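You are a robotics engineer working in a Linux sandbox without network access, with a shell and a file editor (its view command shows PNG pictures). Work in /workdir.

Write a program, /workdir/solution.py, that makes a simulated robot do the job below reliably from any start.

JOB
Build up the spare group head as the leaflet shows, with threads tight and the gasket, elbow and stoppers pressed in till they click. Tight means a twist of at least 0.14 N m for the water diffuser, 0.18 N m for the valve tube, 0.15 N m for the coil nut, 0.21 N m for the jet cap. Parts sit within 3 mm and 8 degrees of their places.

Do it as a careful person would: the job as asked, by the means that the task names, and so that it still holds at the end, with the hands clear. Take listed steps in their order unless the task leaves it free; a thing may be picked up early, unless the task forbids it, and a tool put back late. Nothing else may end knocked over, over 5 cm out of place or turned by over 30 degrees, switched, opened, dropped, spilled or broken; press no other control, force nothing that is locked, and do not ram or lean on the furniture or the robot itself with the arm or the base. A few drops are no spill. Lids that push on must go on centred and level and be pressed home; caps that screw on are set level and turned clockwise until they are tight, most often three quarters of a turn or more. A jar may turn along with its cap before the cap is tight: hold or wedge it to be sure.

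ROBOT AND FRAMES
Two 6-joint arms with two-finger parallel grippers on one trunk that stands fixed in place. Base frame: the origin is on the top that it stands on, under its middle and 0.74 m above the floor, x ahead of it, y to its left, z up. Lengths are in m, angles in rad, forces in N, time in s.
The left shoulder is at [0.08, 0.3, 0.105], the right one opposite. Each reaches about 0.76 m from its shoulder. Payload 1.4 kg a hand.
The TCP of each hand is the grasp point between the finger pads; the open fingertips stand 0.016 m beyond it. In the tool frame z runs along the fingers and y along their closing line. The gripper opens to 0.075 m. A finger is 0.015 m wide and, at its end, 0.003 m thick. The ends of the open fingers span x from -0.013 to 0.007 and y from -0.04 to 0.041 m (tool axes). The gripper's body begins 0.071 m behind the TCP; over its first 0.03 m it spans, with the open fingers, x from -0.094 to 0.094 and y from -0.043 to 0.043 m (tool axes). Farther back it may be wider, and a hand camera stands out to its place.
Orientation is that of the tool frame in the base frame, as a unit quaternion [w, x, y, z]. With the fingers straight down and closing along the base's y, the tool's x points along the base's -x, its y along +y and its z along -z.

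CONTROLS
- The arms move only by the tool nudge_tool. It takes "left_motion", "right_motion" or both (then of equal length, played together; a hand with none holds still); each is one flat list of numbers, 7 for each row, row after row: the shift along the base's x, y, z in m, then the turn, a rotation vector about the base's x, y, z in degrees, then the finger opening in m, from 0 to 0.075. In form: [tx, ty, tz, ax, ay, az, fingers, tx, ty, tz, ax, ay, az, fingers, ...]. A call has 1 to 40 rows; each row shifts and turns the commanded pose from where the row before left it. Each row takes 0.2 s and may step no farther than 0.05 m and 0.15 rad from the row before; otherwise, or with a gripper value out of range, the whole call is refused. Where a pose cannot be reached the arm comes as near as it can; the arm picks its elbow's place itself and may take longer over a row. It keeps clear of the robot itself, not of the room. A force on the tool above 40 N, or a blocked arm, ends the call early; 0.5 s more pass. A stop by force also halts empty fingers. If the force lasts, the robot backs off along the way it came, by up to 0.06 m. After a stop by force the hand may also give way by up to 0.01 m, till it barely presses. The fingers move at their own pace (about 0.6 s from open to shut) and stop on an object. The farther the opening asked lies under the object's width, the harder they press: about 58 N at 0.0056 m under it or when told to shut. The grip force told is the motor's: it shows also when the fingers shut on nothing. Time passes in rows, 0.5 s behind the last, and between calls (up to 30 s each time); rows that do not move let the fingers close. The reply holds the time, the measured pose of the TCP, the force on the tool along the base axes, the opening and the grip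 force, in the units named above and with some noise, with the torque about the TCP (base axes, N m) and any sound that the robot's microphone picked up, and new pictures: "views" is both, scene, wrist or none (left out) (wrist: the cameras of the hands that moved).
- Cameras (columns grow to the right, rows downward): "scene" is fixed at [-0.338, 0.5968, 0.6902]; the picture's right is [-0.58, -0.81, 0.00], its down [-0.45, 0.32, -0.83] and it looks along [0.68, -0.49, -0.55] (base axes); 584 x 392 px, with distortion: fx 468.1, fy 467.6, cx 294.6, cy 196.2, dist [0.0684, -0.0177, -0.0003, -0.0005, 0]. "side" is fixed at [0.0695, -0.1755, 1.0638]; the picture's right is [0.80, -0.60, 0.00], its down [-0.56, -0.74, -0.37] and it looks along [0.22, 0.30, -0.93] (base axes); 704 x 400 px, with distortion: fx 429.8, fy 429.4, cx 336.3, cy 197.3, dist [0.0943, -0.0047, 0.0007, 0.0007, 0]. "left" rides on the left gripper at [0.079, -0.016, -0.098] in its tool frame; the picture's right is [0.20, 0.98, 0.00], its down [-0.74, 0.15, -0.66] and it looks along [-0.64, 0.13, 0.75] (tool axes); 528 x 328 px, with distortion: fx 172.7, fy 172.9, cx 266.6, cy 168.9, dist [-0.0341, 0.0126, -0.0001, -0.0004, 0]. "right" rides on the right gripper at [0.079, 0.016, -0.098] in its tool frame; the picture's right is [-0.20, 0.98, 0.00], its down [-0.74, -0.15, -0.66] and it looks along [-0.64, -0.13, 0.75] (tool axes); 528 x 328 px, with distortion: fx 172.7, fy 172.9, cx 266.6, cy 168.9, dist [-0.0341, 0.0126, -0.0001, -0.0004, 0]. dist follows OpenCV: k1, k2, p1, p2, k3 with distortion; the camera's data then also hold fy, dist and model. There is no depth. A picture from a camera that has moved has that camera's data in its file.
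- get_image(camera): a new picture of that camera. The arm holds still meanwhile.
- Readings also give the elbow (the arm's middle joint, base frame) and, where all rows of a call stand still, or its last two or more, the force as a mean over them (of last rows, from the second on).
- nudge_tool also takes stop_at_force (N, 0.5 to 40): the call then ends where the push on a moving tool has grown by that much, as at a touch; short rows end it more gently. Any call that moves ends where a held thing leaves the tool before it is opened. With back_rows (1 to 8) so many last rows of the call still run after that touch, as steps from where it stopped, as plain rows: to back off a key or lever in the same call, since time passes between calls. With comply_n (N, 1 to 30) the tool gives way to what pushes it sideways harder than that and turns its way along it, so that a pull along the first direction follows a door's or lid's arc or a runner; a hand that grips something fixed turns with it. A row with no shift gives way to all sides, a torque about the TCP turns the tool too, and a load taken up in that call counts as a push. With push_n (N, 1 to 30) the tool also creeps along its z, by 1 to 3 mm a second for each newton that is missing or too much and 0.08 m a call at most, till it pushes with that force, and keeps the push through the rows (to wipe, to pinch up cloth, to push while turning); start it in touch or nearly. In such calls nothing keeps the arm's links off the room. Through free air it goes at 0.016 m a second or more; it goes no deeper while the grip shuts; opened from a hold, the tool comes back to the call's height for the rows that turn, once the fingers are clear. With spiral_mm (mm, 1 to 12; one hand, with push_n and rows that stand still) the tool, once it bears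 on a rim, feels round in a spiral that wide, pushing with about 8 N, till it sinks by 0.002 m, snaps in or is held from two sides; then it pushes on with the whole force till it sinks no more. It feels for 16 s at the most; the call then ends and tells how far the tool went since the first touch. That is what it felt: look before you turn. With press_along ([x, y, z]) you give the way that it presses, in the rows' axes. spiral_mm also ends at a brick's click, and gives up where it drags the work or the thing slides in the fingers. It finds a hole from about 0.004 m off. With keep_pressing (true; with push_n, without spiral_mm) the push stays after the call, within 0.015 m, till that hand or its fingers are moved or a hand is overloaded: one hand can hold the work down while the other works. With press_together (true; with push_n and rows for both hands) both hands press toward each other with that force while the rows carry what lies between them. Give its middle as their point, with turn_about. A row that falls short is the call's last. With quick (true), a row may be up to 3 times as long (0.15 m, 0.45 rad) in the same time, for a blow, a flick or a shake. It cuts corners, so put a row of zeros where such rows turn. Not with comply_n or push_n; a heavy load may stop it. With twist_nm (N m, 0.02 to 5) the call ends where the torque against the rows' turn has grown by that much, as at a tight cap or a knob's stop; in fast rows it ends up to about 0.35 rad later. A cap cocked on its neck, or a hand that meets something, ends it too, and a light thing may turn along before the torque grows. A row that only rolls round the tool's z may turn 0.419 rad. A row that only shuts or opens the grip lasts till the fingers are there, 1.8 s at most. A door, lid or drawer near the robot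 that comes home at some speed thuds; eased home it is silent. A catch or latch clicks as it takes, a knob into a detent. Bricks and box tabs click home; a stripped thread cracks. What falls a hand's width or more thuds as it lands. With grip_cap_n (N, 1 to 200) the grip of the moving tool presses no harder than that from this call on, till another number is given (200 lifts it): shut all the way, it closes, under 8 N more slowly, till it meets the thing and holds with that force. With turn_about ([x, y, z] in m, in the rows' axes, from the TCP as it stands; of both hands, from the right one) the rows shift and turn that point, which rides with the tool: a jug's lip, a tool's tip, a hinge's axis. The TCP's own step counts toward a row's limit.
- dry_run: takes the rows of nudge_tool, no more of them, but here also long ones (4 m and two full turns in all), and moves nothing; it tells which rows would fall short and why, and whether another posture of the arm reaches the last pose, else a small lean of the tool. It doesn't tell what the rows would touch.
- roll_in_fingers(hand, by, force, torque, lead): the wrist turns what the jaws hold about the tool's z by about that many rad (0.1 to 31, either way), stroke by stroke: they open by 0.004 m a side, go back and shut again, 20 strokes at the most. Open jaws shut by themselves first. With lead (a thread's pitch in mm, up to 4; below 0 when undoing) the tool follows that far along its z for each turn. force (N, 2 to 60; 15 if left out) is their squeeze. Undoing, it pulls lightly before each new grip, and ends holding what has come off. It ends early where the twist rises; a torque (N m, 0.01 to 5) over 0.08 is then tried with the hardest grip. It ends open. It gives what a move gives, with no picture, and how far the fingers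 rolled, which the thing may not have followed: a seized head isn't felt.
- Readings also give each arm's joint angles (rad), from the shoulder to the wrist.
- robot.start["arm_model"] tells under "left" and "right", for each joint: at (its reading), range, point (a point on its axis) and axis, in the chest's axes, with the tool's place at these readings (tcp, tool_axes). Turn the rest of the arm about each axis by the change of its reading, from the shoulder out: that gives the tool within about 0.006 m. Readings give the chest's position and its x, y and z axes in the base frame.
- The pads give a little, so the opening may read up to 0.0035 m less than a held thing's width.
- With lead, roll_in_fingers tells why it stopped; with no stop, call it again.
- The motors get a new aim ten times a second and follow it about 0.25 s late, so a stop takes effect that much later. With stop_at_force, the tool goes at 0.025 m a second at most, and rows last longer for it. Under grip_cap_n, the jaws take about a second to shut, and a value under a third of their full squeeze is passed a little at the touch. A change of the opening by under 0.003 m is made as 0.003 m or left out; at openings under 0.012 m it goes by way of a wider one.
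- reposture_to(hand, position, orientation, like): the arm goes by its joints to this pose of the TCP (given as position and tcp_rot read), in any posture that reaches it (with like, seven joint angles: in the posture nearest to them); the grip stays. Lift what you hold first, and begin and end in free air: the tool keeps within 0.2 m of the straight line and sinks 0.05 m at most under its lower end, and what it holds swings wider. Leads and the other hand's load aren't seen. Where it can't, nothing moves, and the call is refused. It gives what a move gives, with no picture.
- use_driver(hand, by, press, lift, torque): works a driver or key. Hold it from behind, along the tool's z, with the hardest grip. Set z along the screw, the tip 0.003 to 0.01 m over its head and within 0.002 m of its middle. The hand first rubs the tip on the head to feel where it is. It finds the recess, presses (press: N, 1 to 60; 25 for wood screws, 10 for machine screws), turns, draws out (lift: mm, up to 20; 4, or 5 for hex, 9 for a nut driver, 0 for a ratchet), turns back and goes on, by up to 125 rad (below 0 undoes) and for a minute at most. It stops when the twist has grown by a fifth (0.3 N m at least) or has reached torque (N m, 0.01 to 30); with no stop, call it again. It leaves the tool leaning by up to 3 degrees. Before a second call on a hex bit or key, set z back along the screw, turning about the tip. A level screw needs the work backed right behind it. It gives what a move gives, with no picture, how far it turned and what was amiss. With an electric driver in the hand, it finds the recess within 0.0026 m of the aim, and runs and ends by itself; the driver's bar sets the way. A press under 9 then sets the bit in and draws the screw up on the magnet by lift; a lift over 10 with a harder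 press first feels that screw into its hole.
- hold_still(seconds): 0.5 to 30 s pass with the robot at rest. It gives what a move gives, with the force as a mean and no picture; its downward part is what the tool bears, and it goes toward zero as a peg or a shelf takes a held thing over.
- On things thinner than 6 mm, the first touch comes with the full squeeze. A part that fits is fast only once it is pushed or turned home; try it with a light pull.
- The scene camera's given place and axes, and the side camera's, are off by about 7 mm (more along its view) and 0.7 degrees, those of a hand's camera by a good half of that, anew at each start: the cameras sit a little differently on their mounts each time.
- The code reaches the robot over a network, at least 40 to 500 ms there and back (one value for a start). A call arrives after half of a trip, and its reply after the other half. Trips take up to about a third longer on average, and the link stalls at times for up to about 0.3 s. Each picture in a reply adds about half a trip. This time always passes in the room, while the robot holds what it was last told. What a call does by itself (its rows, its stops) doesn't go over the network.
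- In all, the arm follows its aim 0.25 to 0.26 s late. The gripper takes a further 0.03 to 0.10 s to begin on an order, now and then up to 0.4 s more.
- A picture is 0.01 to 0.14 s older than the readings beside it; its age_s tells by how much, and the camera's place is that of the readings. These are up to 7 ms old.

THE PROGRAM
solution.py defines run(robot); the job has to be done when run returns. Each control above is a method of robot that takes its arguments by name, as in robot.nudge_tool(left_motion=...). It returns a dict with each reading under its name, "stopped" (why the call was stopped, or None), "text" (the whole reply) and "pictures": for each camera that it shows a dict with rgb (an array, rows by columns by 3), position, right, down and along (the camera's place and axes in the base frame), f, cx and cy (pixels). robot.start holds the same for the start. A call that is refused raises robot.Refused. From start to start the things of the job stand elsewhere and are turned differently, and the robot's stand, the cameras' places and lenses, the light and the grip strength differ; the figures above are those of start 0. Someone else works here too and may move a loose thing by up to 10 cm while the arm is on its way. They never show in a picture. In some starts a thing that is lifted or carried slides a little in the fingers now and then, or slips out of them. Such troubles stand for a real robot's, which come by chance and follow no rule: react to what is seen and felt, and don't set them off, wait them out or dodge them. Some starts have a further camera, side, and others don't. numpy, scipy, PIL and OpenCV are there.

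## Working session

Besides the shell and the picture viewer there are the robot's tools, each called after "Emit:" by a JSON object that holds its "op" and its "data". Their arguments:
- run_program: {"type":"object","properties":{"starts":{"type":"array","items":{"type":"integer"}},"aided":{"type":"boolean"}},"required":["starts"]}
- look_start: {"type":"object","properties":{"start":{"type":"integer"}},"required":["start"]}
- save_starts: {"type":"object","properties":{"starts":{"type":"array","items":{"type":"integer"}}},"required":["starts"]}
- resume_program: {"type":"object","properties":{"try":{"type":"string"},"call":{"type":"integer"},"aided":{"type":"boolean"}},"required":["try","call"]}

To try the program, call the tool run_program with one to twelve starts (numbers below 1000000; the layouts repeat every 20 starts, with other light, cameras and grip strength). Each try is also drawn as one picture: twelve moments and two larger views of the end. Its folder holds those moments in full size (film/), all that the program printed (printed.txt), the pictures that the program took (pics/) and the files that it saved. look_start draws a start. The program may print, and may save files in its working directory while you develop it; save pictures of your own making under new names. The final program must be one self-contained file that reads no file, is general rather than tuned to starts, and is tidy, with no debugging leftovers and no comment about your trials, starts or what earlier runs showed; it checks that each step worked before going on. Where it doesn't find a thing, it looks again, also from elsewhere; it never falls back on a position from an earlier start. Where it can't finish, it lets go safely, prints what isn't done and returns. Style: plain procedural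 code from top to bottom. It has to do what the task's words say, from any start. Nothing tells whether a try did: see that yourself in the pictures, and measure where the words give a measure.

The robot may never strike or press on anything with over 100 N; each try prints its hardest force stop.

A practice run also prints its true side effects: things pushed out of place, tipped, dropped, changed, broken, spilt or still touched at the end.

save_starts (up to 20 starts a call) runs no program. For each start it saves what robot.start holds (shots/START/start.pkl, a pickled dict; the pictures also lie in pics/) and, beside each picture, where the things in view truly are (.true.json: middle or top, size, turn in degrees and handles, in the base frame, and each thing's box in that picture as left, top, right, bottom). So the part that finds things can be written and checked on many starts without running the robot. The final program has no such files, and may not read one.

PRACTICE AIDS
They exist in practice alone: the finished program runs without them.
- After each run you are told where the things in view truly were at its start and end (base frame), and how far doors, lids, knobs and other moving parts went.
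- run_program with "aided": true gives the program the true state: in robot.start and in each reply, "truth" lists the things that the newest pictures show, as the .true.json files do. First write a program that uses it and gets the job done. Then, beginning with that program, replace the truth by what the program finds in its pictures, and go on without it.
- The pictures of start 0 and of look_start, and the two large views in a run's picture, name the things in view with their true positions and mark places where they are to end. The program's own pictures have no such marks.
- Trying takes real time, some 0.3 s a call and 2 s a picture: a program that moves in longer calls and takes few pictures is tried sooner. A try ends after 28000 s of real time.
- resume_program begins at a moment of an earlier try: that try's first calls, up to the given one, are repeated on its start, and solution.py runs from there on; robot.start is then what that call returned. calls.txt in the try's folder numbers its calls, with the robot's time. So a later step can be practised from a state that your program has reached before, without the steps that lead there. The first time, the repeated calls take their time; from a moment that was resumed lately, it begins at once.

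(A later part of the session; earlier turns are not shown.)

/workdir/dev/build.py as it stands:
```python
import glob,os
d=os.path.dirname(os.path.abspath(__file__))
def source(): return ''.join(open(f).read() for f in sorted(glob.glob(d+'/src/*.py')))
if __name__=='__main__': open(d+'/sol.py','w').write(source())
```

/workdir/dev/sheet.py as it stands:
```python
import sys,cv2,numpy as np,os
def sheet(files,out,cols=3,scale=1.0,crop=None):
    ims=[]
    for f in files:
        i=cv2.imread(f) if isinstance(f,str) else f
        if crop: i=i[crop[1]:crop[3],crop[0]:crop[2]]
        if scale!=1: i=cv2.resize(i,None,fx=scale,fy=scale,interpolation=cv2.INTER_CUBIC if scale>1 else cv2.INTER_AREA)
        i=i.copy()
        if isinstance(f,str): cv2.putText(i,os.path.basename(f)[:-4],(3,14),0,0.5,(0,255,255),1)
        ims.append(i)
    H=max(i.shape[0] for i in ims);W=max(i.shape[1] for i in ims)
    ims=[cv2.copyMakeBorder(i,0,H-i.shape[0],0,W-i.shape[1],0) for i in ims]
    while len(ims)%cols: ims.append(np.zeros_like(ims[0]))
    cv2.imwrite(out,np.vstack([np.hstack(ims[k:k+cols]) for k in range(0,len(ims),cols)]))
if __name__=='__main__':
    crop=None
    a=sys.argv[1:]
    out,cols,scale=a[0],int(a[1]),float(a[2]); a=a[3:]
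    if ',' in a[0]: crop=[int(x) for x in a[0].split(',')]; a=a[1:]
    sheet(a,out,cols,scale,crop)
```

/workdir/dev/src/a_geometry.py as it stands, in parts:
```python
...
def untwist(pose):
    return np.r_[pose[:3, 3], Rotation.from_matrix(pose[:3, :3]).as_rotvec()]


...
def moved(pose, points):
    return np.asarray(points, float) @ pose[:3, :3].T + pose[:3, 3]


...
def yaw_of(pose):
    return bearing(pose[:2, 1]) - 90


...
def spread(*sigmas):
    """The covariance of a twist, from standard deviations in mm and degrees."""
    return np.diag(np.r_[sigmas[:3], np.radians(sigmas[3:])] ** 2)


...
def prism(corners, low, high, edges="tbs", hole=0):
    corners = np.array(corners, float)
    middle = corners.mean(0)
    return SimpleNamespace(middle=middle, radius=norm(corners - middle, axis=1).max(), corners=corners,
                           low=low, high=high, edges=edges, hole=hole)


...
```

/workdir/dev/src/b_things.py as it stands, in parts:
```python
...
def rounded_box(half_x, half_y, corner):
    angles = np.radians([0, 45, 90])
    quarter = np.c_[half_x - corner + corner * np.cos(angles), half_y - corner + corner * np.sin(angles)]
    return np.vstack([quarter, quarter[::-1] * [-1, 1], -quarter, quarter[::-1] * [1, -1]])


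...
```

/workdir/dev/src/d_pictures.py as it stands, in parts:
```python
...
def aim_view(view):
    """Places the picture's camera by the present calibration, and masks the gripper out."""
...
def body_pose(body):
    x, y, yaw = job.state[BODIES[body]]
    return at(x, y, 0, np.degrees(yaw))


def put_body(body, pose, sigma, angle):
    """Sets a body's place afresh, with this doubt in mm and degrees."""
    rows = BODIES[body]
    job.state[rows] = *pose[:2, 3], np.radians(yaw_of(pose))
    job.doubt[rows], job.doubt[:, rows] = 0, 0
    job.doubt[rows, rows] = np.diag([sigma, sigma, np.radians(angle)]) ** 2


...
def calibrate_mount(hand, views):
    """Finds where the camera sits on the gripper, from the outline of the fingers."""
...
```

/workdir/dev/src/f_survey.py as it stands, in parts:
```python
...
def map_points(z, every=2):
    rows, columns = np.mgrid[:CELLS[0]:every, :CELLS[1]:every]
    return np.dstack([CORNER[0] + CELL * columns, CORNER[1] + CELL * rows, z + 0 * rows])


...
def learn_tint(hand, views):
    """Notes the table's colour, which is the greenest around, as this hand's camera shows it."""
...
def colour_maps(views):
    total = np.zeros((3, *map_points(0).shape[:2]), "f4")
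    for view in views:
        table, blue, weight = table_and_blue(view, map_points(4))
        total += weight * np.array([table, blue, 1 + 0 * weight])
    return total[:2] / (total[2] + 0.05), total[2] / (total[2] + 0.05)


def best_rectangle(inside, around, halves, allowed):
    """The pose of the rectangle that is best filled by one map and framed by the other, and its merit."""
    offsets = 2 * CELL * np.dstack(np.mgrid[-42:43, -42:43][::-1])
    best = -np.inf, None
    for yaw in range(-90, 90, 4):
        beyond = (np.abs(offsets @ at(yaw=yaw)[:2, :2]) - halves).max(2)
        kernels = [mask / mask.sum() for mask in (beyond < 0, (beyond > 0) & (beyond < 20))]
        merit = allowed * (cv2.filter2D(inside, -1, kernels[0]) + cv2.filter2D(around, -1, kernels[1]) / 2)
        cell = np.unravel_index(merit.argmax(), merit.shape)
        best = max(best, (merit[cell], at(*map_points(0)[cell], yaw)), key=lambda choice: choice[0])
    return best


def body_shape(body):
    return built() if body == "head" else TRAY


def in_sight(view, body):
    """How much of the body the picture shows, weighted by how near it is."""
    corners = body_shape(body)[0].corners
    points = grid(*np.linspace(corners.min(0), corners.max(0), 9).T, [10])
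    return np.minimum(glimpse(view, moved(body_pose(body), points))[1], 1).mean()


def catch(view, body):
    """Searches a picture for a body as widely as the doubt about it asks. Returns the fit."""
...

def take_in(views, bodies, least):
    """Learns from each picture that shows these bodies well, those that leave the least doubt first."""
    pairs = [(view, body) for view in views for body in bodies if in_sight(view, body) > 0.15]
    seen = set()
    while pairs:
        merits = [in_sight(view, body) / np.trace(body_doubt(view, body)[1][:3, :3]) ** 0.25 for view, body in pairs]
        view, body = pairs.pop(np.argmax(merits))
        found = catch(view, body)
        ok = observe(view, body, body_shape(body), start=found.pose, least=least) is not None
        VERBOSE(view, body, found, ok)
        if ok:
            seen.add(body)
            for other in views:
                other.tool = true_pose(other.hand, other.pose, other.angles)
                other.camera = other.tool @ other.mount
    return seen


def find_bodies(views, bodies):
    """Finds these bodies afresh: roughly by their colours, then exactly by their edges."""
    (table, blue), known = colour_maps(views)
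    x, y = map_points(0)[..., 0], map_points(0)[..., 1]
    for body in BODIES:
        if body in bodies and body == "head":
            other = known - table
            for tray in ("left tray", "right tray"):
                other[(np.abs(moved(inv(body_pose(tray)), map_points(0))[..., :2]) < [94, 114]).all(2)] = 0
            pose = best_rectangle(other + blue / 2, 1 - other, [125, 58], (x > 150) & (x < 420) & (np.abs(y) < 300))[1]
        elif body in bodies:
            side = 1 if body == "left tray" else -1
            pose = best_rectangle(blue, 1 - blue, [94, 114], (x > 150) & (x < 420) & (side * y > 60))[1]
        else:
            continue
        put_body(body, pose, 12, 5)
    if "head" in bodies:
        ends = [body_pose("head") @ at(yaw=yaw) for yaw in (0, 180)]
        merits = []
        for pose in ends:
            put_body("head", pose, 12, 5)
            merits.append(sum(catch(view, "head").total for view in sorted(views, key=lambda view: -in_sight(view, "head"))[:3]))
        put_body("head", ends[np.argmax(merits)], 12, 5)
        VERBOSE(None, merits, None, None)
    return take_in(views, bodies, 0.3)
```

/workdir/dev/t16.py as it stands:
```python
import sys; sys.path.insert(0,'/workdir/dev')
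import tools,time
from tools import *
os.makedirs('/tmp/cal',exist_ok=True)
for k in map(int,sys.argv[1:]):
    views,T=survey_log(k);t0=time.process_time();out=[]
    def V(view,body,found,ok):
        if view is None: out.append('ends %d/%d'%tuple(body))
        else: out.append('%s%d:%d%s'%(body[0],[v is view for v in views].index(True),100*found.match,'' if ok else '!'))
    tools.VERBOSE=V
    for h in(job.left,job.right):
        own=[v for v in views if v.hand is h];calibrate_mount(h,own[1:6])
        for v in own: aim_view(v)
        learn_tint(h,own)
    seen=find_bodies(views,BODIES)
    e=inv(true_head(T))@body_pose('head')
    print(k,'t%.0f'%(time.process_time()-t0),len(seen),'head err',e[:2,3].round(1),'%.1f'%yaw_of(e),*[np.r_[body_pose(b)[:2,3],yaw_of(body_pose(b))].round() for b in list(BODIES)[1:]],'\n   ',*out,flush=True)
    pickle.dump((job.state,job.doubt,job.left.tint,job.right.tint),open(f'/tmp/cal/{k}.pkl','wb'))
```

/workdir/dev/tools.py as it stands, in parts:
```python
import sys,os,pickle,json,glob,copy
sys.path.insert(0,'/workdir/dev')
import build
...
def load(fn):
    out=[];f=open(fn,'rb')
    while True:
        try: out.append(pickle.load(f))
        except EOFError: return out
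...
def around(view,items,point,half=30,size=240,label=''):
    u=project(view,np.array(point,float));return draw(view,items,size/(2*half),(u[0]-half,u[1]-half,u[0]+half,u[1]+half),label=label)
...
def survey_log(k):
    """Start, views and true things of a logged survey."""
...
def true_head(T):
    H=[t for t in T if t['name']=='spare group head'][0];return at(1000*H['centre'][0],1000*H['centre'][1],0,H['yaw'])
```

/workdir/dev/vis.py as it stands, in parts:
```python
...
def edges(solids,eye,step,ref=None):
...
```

View /tmp/a.png

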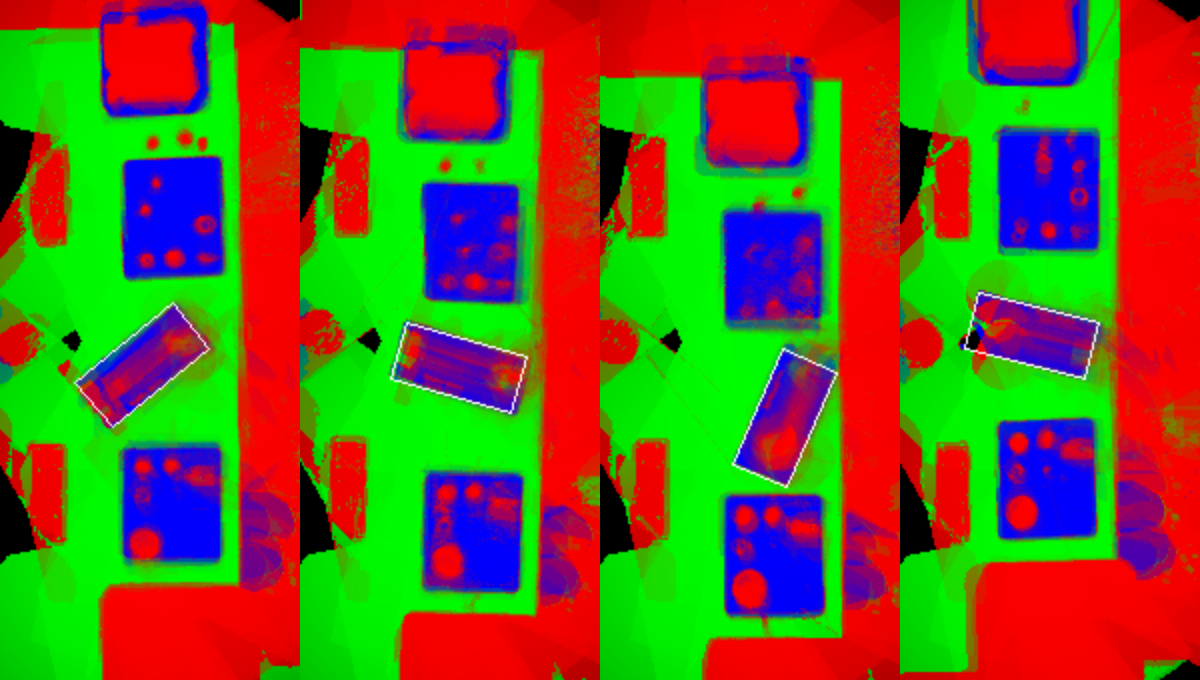

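```bash
cd /workdir; sed -i 's/^    for body in BODIES:\r\?$/    for body in reversed(BODIES):/' dev/src/f_survey.py; export OMP_NUM_THREADS=1; python dev/t16.py 0 1 2 3 4 5 6 7 8 9 > /tmp/o1 & python dev/t16.py 10 11 12 13 14 15 16 17 18 19 > /tmp/o2; wait; cat /tmp/o1 /tmp/o2 | python -c "
import sys,re
L=sys.stdin.read().split('\n')
for a,b in zip(L[::2],L[1::2]):
    w=b.split();h=[x for x in w if x[0]=='h'];print(a,w[1],'heads',len(h),[x for x in w if x.endswith('!')],min(int(x.split(':')[1].strip('!')) for x in h))"
```

```text
0 t9 3 head err [-1.8 -2.2] 0.2 [302. 377.  -0.] [ 304. -196.    0.]  434/808 heads 9 [] 44
1 t8 3 head err [ 0.9 -6.6] -0.2 [323. 305. -90.] [ 296. -303.   -0.]  905/471 heads 9 ['l7:22!', 'h10:28!', 'h8:36!', 'l9:19!'] 28
2 t9 3 head err [ 0.6 -6.9] -0.6 [302. 318.   2.] [ 303. -253.   -0.]  891/487 heads 10 ['l3:50!'] 31
3 t8 3 head err [6.5 3.7] -0.7 [316. 349. -90.] [ 293. -249.   -0.]  371/869 heads 8 ['h9:23!'] 23
4 t8 3 head err [ 6.3 -7.7] -1.8 [319. 418.  -2.] [ 301. -153.   -2.]  823/338 heads 11 ['h20:22!'] 22
5 t8 3 head err [-5.   0.7] 0.6 [245. 275.   0.] [ 247. -296.    0.]  923/404 heads 8 [] 43
6 t8 3 head err [-2.3  0.1] 2.1 [259. 300. -89.] [ 247. -291.    1.]  896/392 heads 8 ['l6:48!', 'l7:18!', 'l9:2!', 'r17:75!', 'h19:23!', 'h20:21!', 'h18:28!', 'h17:21!'] 21
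7 t8 3 head err [-1.2  1.8] -0.2 [304. 325.  -0.] [ 301. -247.   -0.]  519/1018 heads 9 [] 41
8 t10 3 head err [-3.8  0.5] 0.5 [297. 428.   1.] [ 301. -143.    0.]  831/408 heads 13 [] 32
9 t9 3 head err [-1.6 -5.2] -1.8 [308. 420.  -2.] [ 294. -153.   -1.]  1006/410 heads 12 [] 33
10 t9 3 head err [-4.   8.6] 1.1 [305. 350. -87.] [ 297. -243.    1.]  1027/450 heads 9 [] 41
11 t8 3 head err [1.5 3.7] 0.1 [302. 379.  -0.] [ 301. -193.   -0.]  946/411 heads 9 [] 32
12 t9 3 head err [ -7.5 -12.2] 0.4 [308. 479. -91.] [ 306. -171.   90.]  999/430 heads 11 ['r16:27!', 'r8:27!', 'r10:11!'] 36
13 t8 3 head err [-0.4 -5.3] 0.5 [291. 326.   5.] [ 307. -242.    1.]  387/859 heads 8 [] 30
14 t9 3 head err [ 1.5 -4.1] 1.2 [293. 330.   1.] [ 308. -241.    2.]  436/876 heads 10 [] 32
15 t9 3 head err [ 3.3 -0.3] -0.5 [305. 327.  -1.] [ 299. -251.   -1.]  1064/487 heads 9 ['h20:23!'] 23
16 t8 3 head err [-0.5  2.7] -0.7 [304. 322.  -1.] [ 296. -250.   -1.]  379/939 heads 8 [] 33
17 t8 3 head err [ 3.3 -8.5] -2.6 [303. 211.  -3.] [ 287. -359.   -2.]  849/363 heads 8 ['l8:56!', 'l7:19!', 'l6:47!'] 42
18 t8 3 head err [ 7.1 -1.4] -0.2 [297. 322.  -1.] [ 314. -270.   90.]  458/936 heads 9 ['r17:24!', 'r19:4!'] 43
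19 t8 3 head err [9.6 7.7] -1.7 [296. 362.   2.] [ 300. -189.  -91.]  442/963 heads 8 ['r18:53!', 'r1:28!', 'r21:27!', 'r20:40!', 'r13:29!'] 38
```

```bash
cd /workdir; python - <<'E'
p='dev/src/f_survey.py';s=open(p).read()
a=s.index('def find_bodies(')
s=s[:a]+'''def find_bodies(views, bodies):
    """Finds these bodies afresh: roughly by their colours, then exactly by their edges."""
    (table, blue), known = colour_maps(views)
    points, filled = map_points(0), known - table + blue / 2
    near = (points[..., 0] > 150) & (points[..., 0] < 420)
    for body, side in (("left tray", 1), ("right tray", -1), ("head", 0)):
        if body in bodies:
            allowed = near & (side * points[..., 1] > 60 if side else np.abs(points[..., 1]) < 300)
            rough = best_rectangle(blue if side else filled, table, body_shape(body)[0].corners.max(0), allowed)
            ways = [rough, rough @ at(yaw=90 if side else 180)]
            put_body(body, max(ways, key=lambda pose: likeness(views, body, pose)), 10, 4)
        filled[(np.abs(moved(inv(body_pose(body)), points)[..., :2]) < TRAY[0].corners.max(0)).all(2)] = 0
    return take_in(views, bodies, 0.3)
'''
s=s.replace('''def take_in(''','''def likeness(views, body, pose):
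    put_body(body, pose, 10, 4)
    return sum(catch(view, body).total for view in sorted(views, key=lambda view: -in_sight(view, body))[:3])


def take_in(''')
s=s.replace('''"""The pose of the rectangle that is best filled by one map and framed by the other, and its merit."""''','''"""The pose of the rectangle that is best filled by one map and framed by the other."""''').replace('''key=lambda choice: choice[0])
    return best
''','''key=lambda choice: choice[0])
    return best[1]
''')
open(p,'w').write(s)
E
cat > dev/t16.py <<'E'
import sys; sys.path.insert(0,'/workdir/dev')
import tools,time
from tools import *
os.makedirs('/tmp/cal',exist_ok=True)
for k in map(int,sys.argv[1:]):
    views,T=survey_log(k);t0=time.process_time();out=[]
    def V(view,body,found,ok):
        ch=untwist(inv(body_pose(body))@found.pose)
        out.append((body[0],[v is view for v in views].index(True),int(100*found.match),ok,norm(ch[:3])))
    tools.VERBOSE=V
    for h in(job.left,job.right):
        own=[v for v in views if v.hand is h];calibrate_mount(h,own[1:6])
        for v in own: aim_view(v)
        learn_tint(h,own)
    seen=find_bodies(views,BODIES)
    e=inv(true_head(T))@body_pose('head')
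    res=[]
    for b in BODIES:
        for v in views:
            aim_view(v)
            if in_sight(v,b)>.25:
                f=fit([v],body_shape(b),body_pose(b),spread(3,3,3,1,1,1));d=(inv(v.camera)@f.pose)[:3,3],(inv(v.camera)@body_pose(b))[:3,3];res.append(norm(d[0]-d[1]))
    print(k,'t%.0f'%(time.process_time()-t0),len(seen),'head err',e[:2,3].round(1),'%.1f'%yaw_of(e),*[np.r_[body_pose(b)[:2,3],yaw_of(body_pose(b))].round() for b in list(BODIES)[1:]],'res %.1f/%.1f'%(np.median(res),max(res)),['%s%d:%d'%o[:3] for o in out if not o[3]],flush=True)
    pickle.dump((job.state,job.doubt,job.left.tint,job.right.tint),open(f'/tmp/cal/{k}.pkl','wb'))
E
cat > dev/both.sh <<'E'
#!/bin/bash
export OMP_NUM_THREADS=1; cd /workdir; python dev/$1 0 1 2 3 4 5 6 7 8 9 > /tmp/o1 2>&1 & python dev/$1 10 11 12 13 14 15 16 17 18 19 > /tmp/o2 2>&1; wait; cat /tmp/o1 /tmp/o2
E
chmod +x dev/both.sh; dev/both.sh t16.py
```

```text
0 t10 3 head err [-1.3 -1. ] -0.2 [303. 376.  -0.] [ 300. -196.    0.] res 1.6/3.2 []
1 t10 3 head err [-4.8 -1. ] 0.4 [292. 282.   0.] [ 297. -295.    0.] res 1.4/3.4 ['l6:63']
2 t9 3 head err [ 1.2 -6.4] -0.5 [301. 318.   3.] [ 303. -252.   -0.] res 2.0/4.6 ['l3:49']
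3 t8 3 head err [9.4 1.8] -0.5 [290. 328.  -0.] [ 292. -246.    0.] res 1.5/3.5 []
4 t10 3 head err [ 5.9 -8. ] -1.8 [319. 418.  -2.] [ 300. -153.   -2.] res 1.6/3.4 []
5 t9 3 head err [-5.6  0.2] 0.5 [245. 275.   0.] [ 246. -296.    0.] res 1.5/3.4 []
6 t10 3 head err [-5.4  7.7] 1.5 [239. 281.   1.] [ 246. -293.    1.] res 1.3/2.7 ['h19:25', 'h20:29', 'h18:22']
7 t10 3 head err [-5.5  1. ] 0.2 [303. 331.  -0.] [ 304. -250.   -0.] res 1.3/4.0 ['h20:34', 'h18:27', 'h17:40']
8 t12 3 head err [-3.4  0.7] 0.5 [297. 428.   1.] [ 302. -144.    0.] res 1.6/3.5 []
9 t12 3 head err [-2.4 -5.4] -2.0 [308. 419.  -2.] [ 292. -153.   -2.] res 1.7/3.7 []
10 t10 3 head err [-3.   9.3] 0.9 [286. 331.   3.] [ 296. -240.    1.] res 1.5/3.8 []
11 t10 3 head err [3.2 3.2] 0.5 [302. 379.   0.] [ 295. -190.   -1.] res 1.5/3.4 ['h19:12']
12 t9 3 head err [ -5.1 -15.3] -0.2 [ 289.  467. -181.] [ 312. -153. -180.] res 1.3/4.4 ['r17:64', 'r16:25', 'l11:27']
13 t9 3 head err [ 0.1 -5.7] 0.4 [291. 326.   5.] [ 305. -244.    1.] res 1.7/4.9 ['h20:49']
14 t9 3 head err [ 2.4 -3.2] 1.0 [294. 329.   1.] [ 305. -242.    1.] res 1.5/5.7 []
15 t9 3 head err [ 3.5 -0. ] -0.5 [305. 327.  -1.] [ 299. -251.   -1.] res 1.9/3.9 ['h20:23']
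16 t9 3 head err [-0.9 -0.4] -0.2 [304. 325.  -0.] [ 300. -251.   -1.] res 1.4/5.3 ['r18:52']
17 t9 3 head err [-7.8  1.2] 0.1 [319. 232.   1.] [ 288. -347.    0.] res 1.7/4.3 ['h19:28', 'h10:27', 'h9:24', 'h18:24', 'h8:21', 'h7:26']
18 t10 3 head err [ 1.8 -2.3] 0.4 [298. 326.   0.] [ 293. -250. -180.] res 1.7/4.1 ['h19:24']
19 t10 3 head err [ 4.1 -0.1] 0.7 [293. 369.   4.] [ 289. -199.   -1.] res 1.6/2.7 ['h19:24']
```

```bash
cd /workdir; cat >> dev/tools.py <<'E'
def calibrated(k):
    views,T=survey_log(k);job.state,job.doubt,job.left.tint,job.right.tint=pickle.load(open(f'/tmp/cal/{k}.pkl','rb'))
    for v in views: aim_view(v)
    return views,T
E
cat > dev/t17.py <<'E'
import sys; sys.path.insert(0,'/workdir/dev')
from tools import *
ims=[]
views,T=calibrated(0)
B=[prism(rounded_box(93.8,113.9,10),0,15.3,'b')]
for i,b,c in((5,'left tray',(-90,-110,8)),(6,'left tray',(-90,110,8)),(8,'left tray',(-90,-110,8)),(17,'right tray',(90,110,8)),(18,'right tray',(-90,110,8)),(12,'right tray',(90,-110,8))):
    v=views[i];f=fit([v],TRAY,body_pose(b),spread(3,3,3,1,1,1));ims.append(around(v,[(TRAY,f.pose),(B,f.pose)],moved(f.pose,c),45,450))
sheet(ims,'/tmp/a.png',3)
E
python dev/t17.py
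```

```text
(no output)
```

View /tmp/a.png

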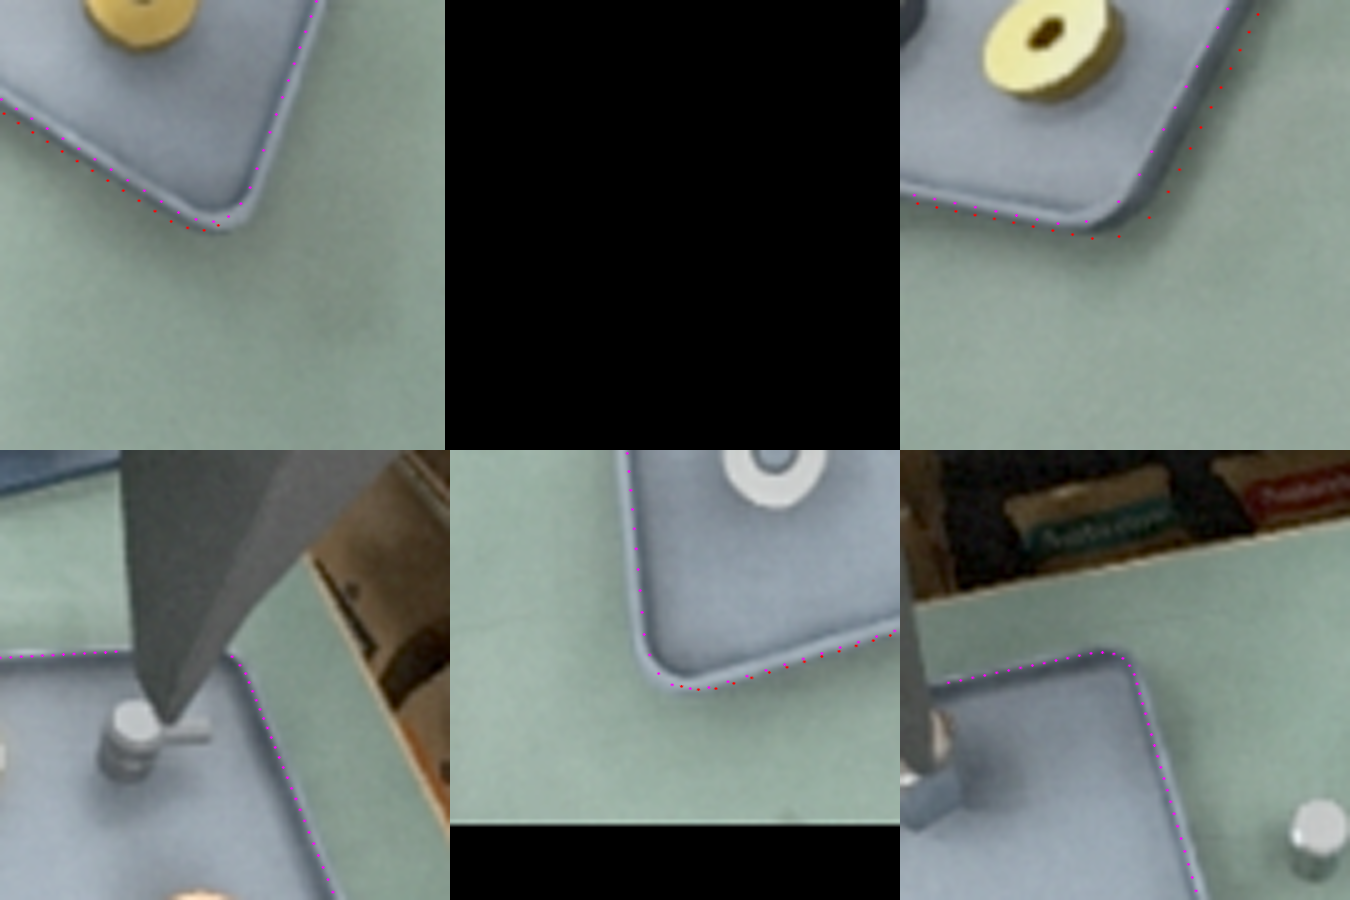

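```bash
cd /workdir; ls; ls dev dev/src; wc -l dev/src/*; cat dev/src/a_geometry.py dev/src/b_things.py
```

```text
dev
pics
runs
shots
solution.py
start0
dev:
__pycache__
ba.py
ba3.pkl
bigba.py
both.sh
build.py
cal.py
crops.py
devlib.py
fing.pkl
fing.py
fing2.py
kin.py
lg.py
m1.py
m2.pkl
m2.py
m3.py
m4.py
m5.pkl
m5.py
n.sh
sheet.py
src
t1.py
t10.py
t11.py
t12.py
t13.py
t14.py
t15.py
t16.py
t17.py
t2.py
t3.py
t4.py
t5.py
t6.py
t7.py
t8.py
t9.py
tools.py
vis.py

dev/src:
a_geometry.py
b_things.py
c_arms.py
d_pictures.py
e_room.py
f_survey.py
g_handling.py
  171 dev/src/a_geometry.py
   72 dev/src/b_things.py
  178 dev/src/c_arms.py
  243 dev/src/d_pictures.py
  122 dev/src/e_room.py
  127 dev/src/f_survey.py
  187 dev/src/g_handling.py
 1100 total
"""Builds up the spare group head with two arms.

Lengths are in mm and angles in degrees, except in twists (mm, rad) and in the
calls to the robot. Poses are 4 x 4 matrices.
"""
import itertools
from types import SimpleNamespace

import cv2
import numpy as np
from numpy.linalg import inv, norm
from scipy.spatial.transform import Rotation

job = SimpleNamespace()


class Trouble(Exception):
    """A step did not work."""


# ---------------------------------------------------------------- geometry

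def rotation(vector):
    return cv2.Rodrigues(np.array(vector, float))[0]


def frame(axes, place):
    pose = np.eye(4)
    pose[:3, :3], pose[:3, 3] = axes, place
    return pose


def at(x=0, y=0, z=0, yaw=0):
    return frame(rotation([0, 0, np.radians(yaw)]), [x, y, z])


def twist(six):
    return frame(rotation(six[3:]), six[:3])


def untwist(pose):
    return np.r_[pose[:3, 3], Rotation.from_matrix(pose[:3, :3]).as_rotvec()]


def carry_twist(pose):
    """The matrix that takes a twist in the pose's frame to the outer frame."""
    axes = pose[:3, :3]
    return np.block([[axes, np.cross(pose[:3, 3], axes.T).T], [np.zeros((3, 3)), axes]])


def moved(pose, points):
    return np.asarray(points, float) @ pose[:3, :3].T + pose[:3, 3]


def wrap(angle, period=360):
    return (angle + period / 2) % period - period / 2


def bearing(vector):
    return np.degrees(np.arctan2(vector[1], vector[0]))


def yaw_of(pose):
    return bearing(pose[:2, 1]) - 90


def tilt_of(pose):
    return np.degrees(np.arccos(np.clip(pose[2, 2], -1, 1)))


def posture(place, heading, lean=0):
    """A tool pose: fingers down, camera looking along heading, tips leaning that way."""
    return at(*place, heading) @ twist([0, 0, 0, 0, np.radians(180 - lean), 0])


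def spread(*sigmas):
    """The covariance of a twist, from standard deviations in mm and degrees."""
    return np.diag(np.r_[sigmas[:3], np.radians(sigmas[3:])] ** 2)


def grid(*axes):
    return np.array(list(itertools.product(*axes)), float)


# ---------------------------------------------------------------- solids
# A shape is a list of upright solids. "edges" names those that are looked for
# in pictures: top, bottom, sides and the rim of the hole.

def disc(radius, low, high, edges="tbs", hole=0, x=0, y=0):
    return SimpleNamespace(middle=np.array([x, y], float), radius=radius, corners=None,
                           low=low, high=high, edges=edges, hole=hole)


def prism(corners, low, high, edges="tbs", hole=0):
    corners = np.array(corners, float)
    middle = corners.mean(0)
    return SimpleNamespace(middle=middle, radius=norm(corners - middle, axis=1).max(), corners=corners,
                           low=low, high=high, edges=edges, hole=hole)


def box(x0, x1, y0, y1, low, high, edges="tbs", hole=0):
    return prism([[x0, y0], [x1, y0], [x1, y1], [x0, y1]], low, high, edges, hole)


def hexagon(flats, low, high, edges="tbs"):
    angle = np.radians(30 + 60 * np.arange(6))
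    return prism(flats / 3 ** 0.5 * np.c_[np.cos(angle), np.sin(angle)], low, high, edges)


def circle(middle, radius, z, step):
    """Points on a level circle, each with its direction along the circle."""
    angle = np.linspace(0, 2 * np.pi, max(8, round(2 * np.pi * radius / step)), endpoint=False)
    cos, sin = np.cos(angle), np.sin(angle)
    return np.c_[middle[0] + radius * cos, middle[1] + radius * sin, z + 0 * cos, -sin, cos, 0 * cos]


def line(start, end, step):
    start, span = np.array(start, float), np.subtract(end, start)
    count = max(1, round(norm(span) / step))
    share = (np.arange(count)[:, None] + 0.5) / count
    return np.c_[start + share * span, np.tile(span / norm(span), (count, 1))]


def solid_edges(solid, eye, step):
    pieces, corners = [], solid.corners
    for letter, z in (("t", solid.high), ("b", solid.low)):
        if letter in solid.edges and corners is None:
            pieces.append(circle(solid.middle, solid.radius, z, step))
        elif letter in solid.edges:
            pieces += [line([*a, z], [*b, z], step) for a, b in zip(np.roll(corners, 1, 0), corners)]
    if "s" in solid.edges:
        if corners is None:
            away = eye[:2] - solid.middle
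            angle = np.radians(bearing(away)) + np.array([1, -1]) * np.arccos(min(1, solid.radius / norm(away)))
            corners = solid.middle + solid.radius * np.c_[np.cos(angle), np.sin(angle)]
        pieces += [line([*corner, solid.low], [*corner, solid.high], step) for corner in corners]
    if "h" in solid.edges:
        pieces.append(circle(solid.middle, solid.hole, solid.high, step))
    return pieces


def round_span(start, rays, radius):
    square, lead = (rays ** 2).sum(1) + 1e-12, rays @ start
    room = lead ** 2 - square * (start @ start - radius ** 2)
    root = np.sqrt(np.maximum(room, 0))
    return np.where(room > 0, (-lead - root) / square, np.inf), np.where(room > 0, (root - lead) / square, -np.inf)


def hidden(shape, eye, points, grow=-0.2):
    """Which of the points the shape hides from the eye."""
    rays = points - eye + 1e-9
    result = np.zeros(len(points), bool)
    for solid in shape:
        low, high = (solid.low - grow - eye[2]) / rays[:, 2], (solid.high + grow - eye[2]) / rays[:, 2]
        enter, leave = np.maximum(np.minimum(low, high), 0), np.maximum(low, high)
        if solid.corners is None:
            first, last = round_span(eye[:2] - solid.middle, rays[:, :2], solid.radius + grow)
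        else:
            sides = solid.corners - np.roll(solid.corners, 1, 0)
            normals = np.c_[sides[:, 1], -sides[:, 0]] / norm(sides, axis=1)[:, None]
            speed = rays[:, :2] @ normals.T + 1e-12
            meet = (((solid.corners - eye[:2]) * normals).sum(1) + grow) / speed
            first, last = np.where(speed < 0, meet, -np.inf).max(1), np.where(speed > 0, meet, np.inf).min(1)
        enter, leave = np.maximum(enter, first), np.minimum(leave, last)
        if solid.hole:
            first, last = round_span(eye[:2] - solid.middle, rays[:, :2], solid.hole - grow)
            enter = np.where((first <= enter) & (enter < last), last, enter)
        result |= (enter < leave) & (enter < 1)
    return result


# ---------------------------------------------------------------- the things

FINGER_EDGES = [([6.81, 3.54, 8.71], [7.24, 7.61, -15.58]), ([7.24, 7.61, -15.58], [7.25, 22.5, -51.9]),
                ([-6.63, -0.51, 7.3], [-46.63, 2.01, -36.04])]
FINGER_HULLS = [[[7, 0, 10], [7, 3.3, 10], [0, 0, 15], [-7, -0.5, 7.4], [-7, 3, 7.4], [7, 7.6, -16], [7, 0, -16]],
                [[7, 0, -16], [7, 7.6, -16], [-7, -0.5, 7.4], [-7, 3, 7.4], [7, 27, -62], [7, 28, -75], [7, 0, -75],
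                 [-47, 1, -36], [-89, 2, -67], [-59, 24, -67]]]
GRIPPER_HULL = grid([-93, 9], [-62, 62], [-65, -145])
TIP = 16


def rounded_box(half_x, half_y, corner):
    angles = np.radians([0, 45, 90])
    quarter = np.c_[half_x - corner + corner * np.cos(angles), half_y - corner + corner * np.sin(angles)]
    return np.vstack([quarter, quarter[::-1] * [-1, 1], -quarter, quarter[::-1] * [1, -1]])


BOWL, VALVE, JET, BLOCK = -72.3, 7.7, 64.2, 109.8
FLOOR = 6
ROBOT = [disc(55, 0, 500, "", 0, 10), disc(48, 0, 160, "", 0, 60, 300), disc(48, 0, 160, "", 0, 60, -300)]
TRAY = [prism(rounded_box(93.8, 113.9, 10), 0, 15.3, "t")]
HEAD = [box(-125, 125, -58, 58, 0, 8.7), disc(45.7, 41, 47.5, "tsh", 37, BOWL), disc(44, 9, 41, "", 0, BOWL),
        box(-30, 96.6, -20, 20, 9, 40, ""), box(96.6, 122.8, -48.5, 48.5, 9, 43.9, "t"),
        disc(5.5, 43.8, 43.9, "t", 0, BLOCK, 32.5), disc(5.5, 43.8, 43.9, "t", 0, BLOCK, -32.5),
        disc(25.1, 41, 44.4, "t", 0, BOWL), disc(3.5, 44.4, 54.3, "ts", 0, BOWL),
        disc(13.8, 40, 48.3, "tbs", 0, VALVE), disc(8.3, 48.3, 56, "tsh", 6.5, VALVE),
        disc(14.8, 40, 48.3, "tbs", 0, JET), disc(10.1, 48.3, 54, "tsh", 9.1, JET)]
SHAPES = {
    "water diffuser": [disc(14.6, 0, 12, "tbsh", 4.4)],
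    "shower cup": [disc(27.8, 1.5, 20, "ts"), disc(30, 0, 1.5, "b")],
    "blue gasket": [disc(36.5, 0, 8, "tbh", 29)],
    "flow jet": [hexagon(10.3, 8, 22), disc(3.9, 0, 8, "bs")],
    "jet strainer": [disc(7.8, 0, 22)],
    "copper ring": [disc(14.9, 0, 2, "tbh", 11.7)],
    "jet cap": [hexagon(29, 0, 22), disc(13.3, 22, 26, "ts")],
    "valve seal": [disc(14.1, 0, 3, "tbh", 9.9)],
    "valve plunger": [disc(5.4, 0, 28)],
    "valve tube": [hexagon(25, 0, 11), disc(8, 11, 44.5), disc(4.9, 44.5, 56, "ts"), disc(3.9, 56, 69, "ts")],
    "solenoid coil": [box(-17, 17, -17.8, 17.8, 0, 36, "tbsh", 8.3)],
    "coil washer": [disc(11.9, 0, 2, "tbh", 5.6)],
    "coil nut": [disc(12.1, 0, 10, "tbsh", 5.3)],
    "drain elbow": [disc(8.3, 0, 21), box(-4, 4, 8, 21.5, 12, 19, "t")],
    "red stopper": [disc(8.4, 7, 20), disc(4.7, 0, 7, "bs")]}




def step(x, y, z, entry, width, hold, depth, turn=None, squeeze=15, keyed=False, torque=0, press=None, aside=0, drop=0):
    """How a part goes on. It ends with its foot at x, y, z on the head and first meets its seat at the height entry.
    The fingers take it where it is width wide, hold above its foot and depth behind their tips, at any heading or at
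    multiples of turn."""
    return SimpleNamespace(seat=at(x, y, z), entry=entry, width=width, hold=hold, depth=depth, turn=turn,
                           squeeze=squeeze, keyed=keyed, torque=torque, press=press, aside=aside, drop=drop)


LEAFLET = [
    ("water diffuser", step(BOWL, 0, 44.4, 54.5, 29.2, 7, 5.5, torque=0.14)),
    ("shower cup", step(BOWL, 0, 40, 56.5, 56, 13, 7, squeeze=8)),
    ("blue gasket", step(BOWL, 0, 41, 60, 7.5, 6.5, 2.5, squeeze=8, press=62, aside=32.8, drop=15.5)),
    ("flow jet", step(JET, 0, 40, 54, 10.3, 18.5, 4, turn=60)),
    ("jet strainer", step(JET, 0, 48, 62, 15.6, 17, 5)),
    ("copper ring", step(JET, 0, 48.3, 70, 29.8, 1, 3.5, squeeze=10)),
    ("jet cap", step(JET, 0, 50.3, 70, 29, 13, 9, turn=60, torque=0.21)),
    ("valve seal", step(VALVE, 0, 48.3, 56, 28.2, 1.5, 3.5, squeeze=8)),
    ("valve plunger", step(VALVE, 0, 48, 56, 10.8, 23, 6)),
    ("valve tube", step(VALVE, 0, 51, 76, 25, 7, 5, turn=60, torque=0.18)),
    ("solenoid coil", step(VALVE, 0, 61, 120, 35, 29, 8, turn=90, squeeze=20, keyed=True)),
    ("coil washer", step(VALVE, 0, 97, 120, 23.8, 1, 3.5, squeeze=10)),
    ("coil nut", step(VALVE, 0, 99, 120, 24.2, 6, 4.5, torque=0.15)),
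    ("drain elbow", step(VALVE, 0, 109, 120, 16.6, 13, 8, turn=180, keyed=True, press=0)),
    ("red stopper", step(BLOCK, 32.5, 37, 44, 16.8, 15, 6, press=0)),
    ("red stopper", step(BLOCK, -32.5, 37, 44, 16.8, 15, 6, press=0))]
```

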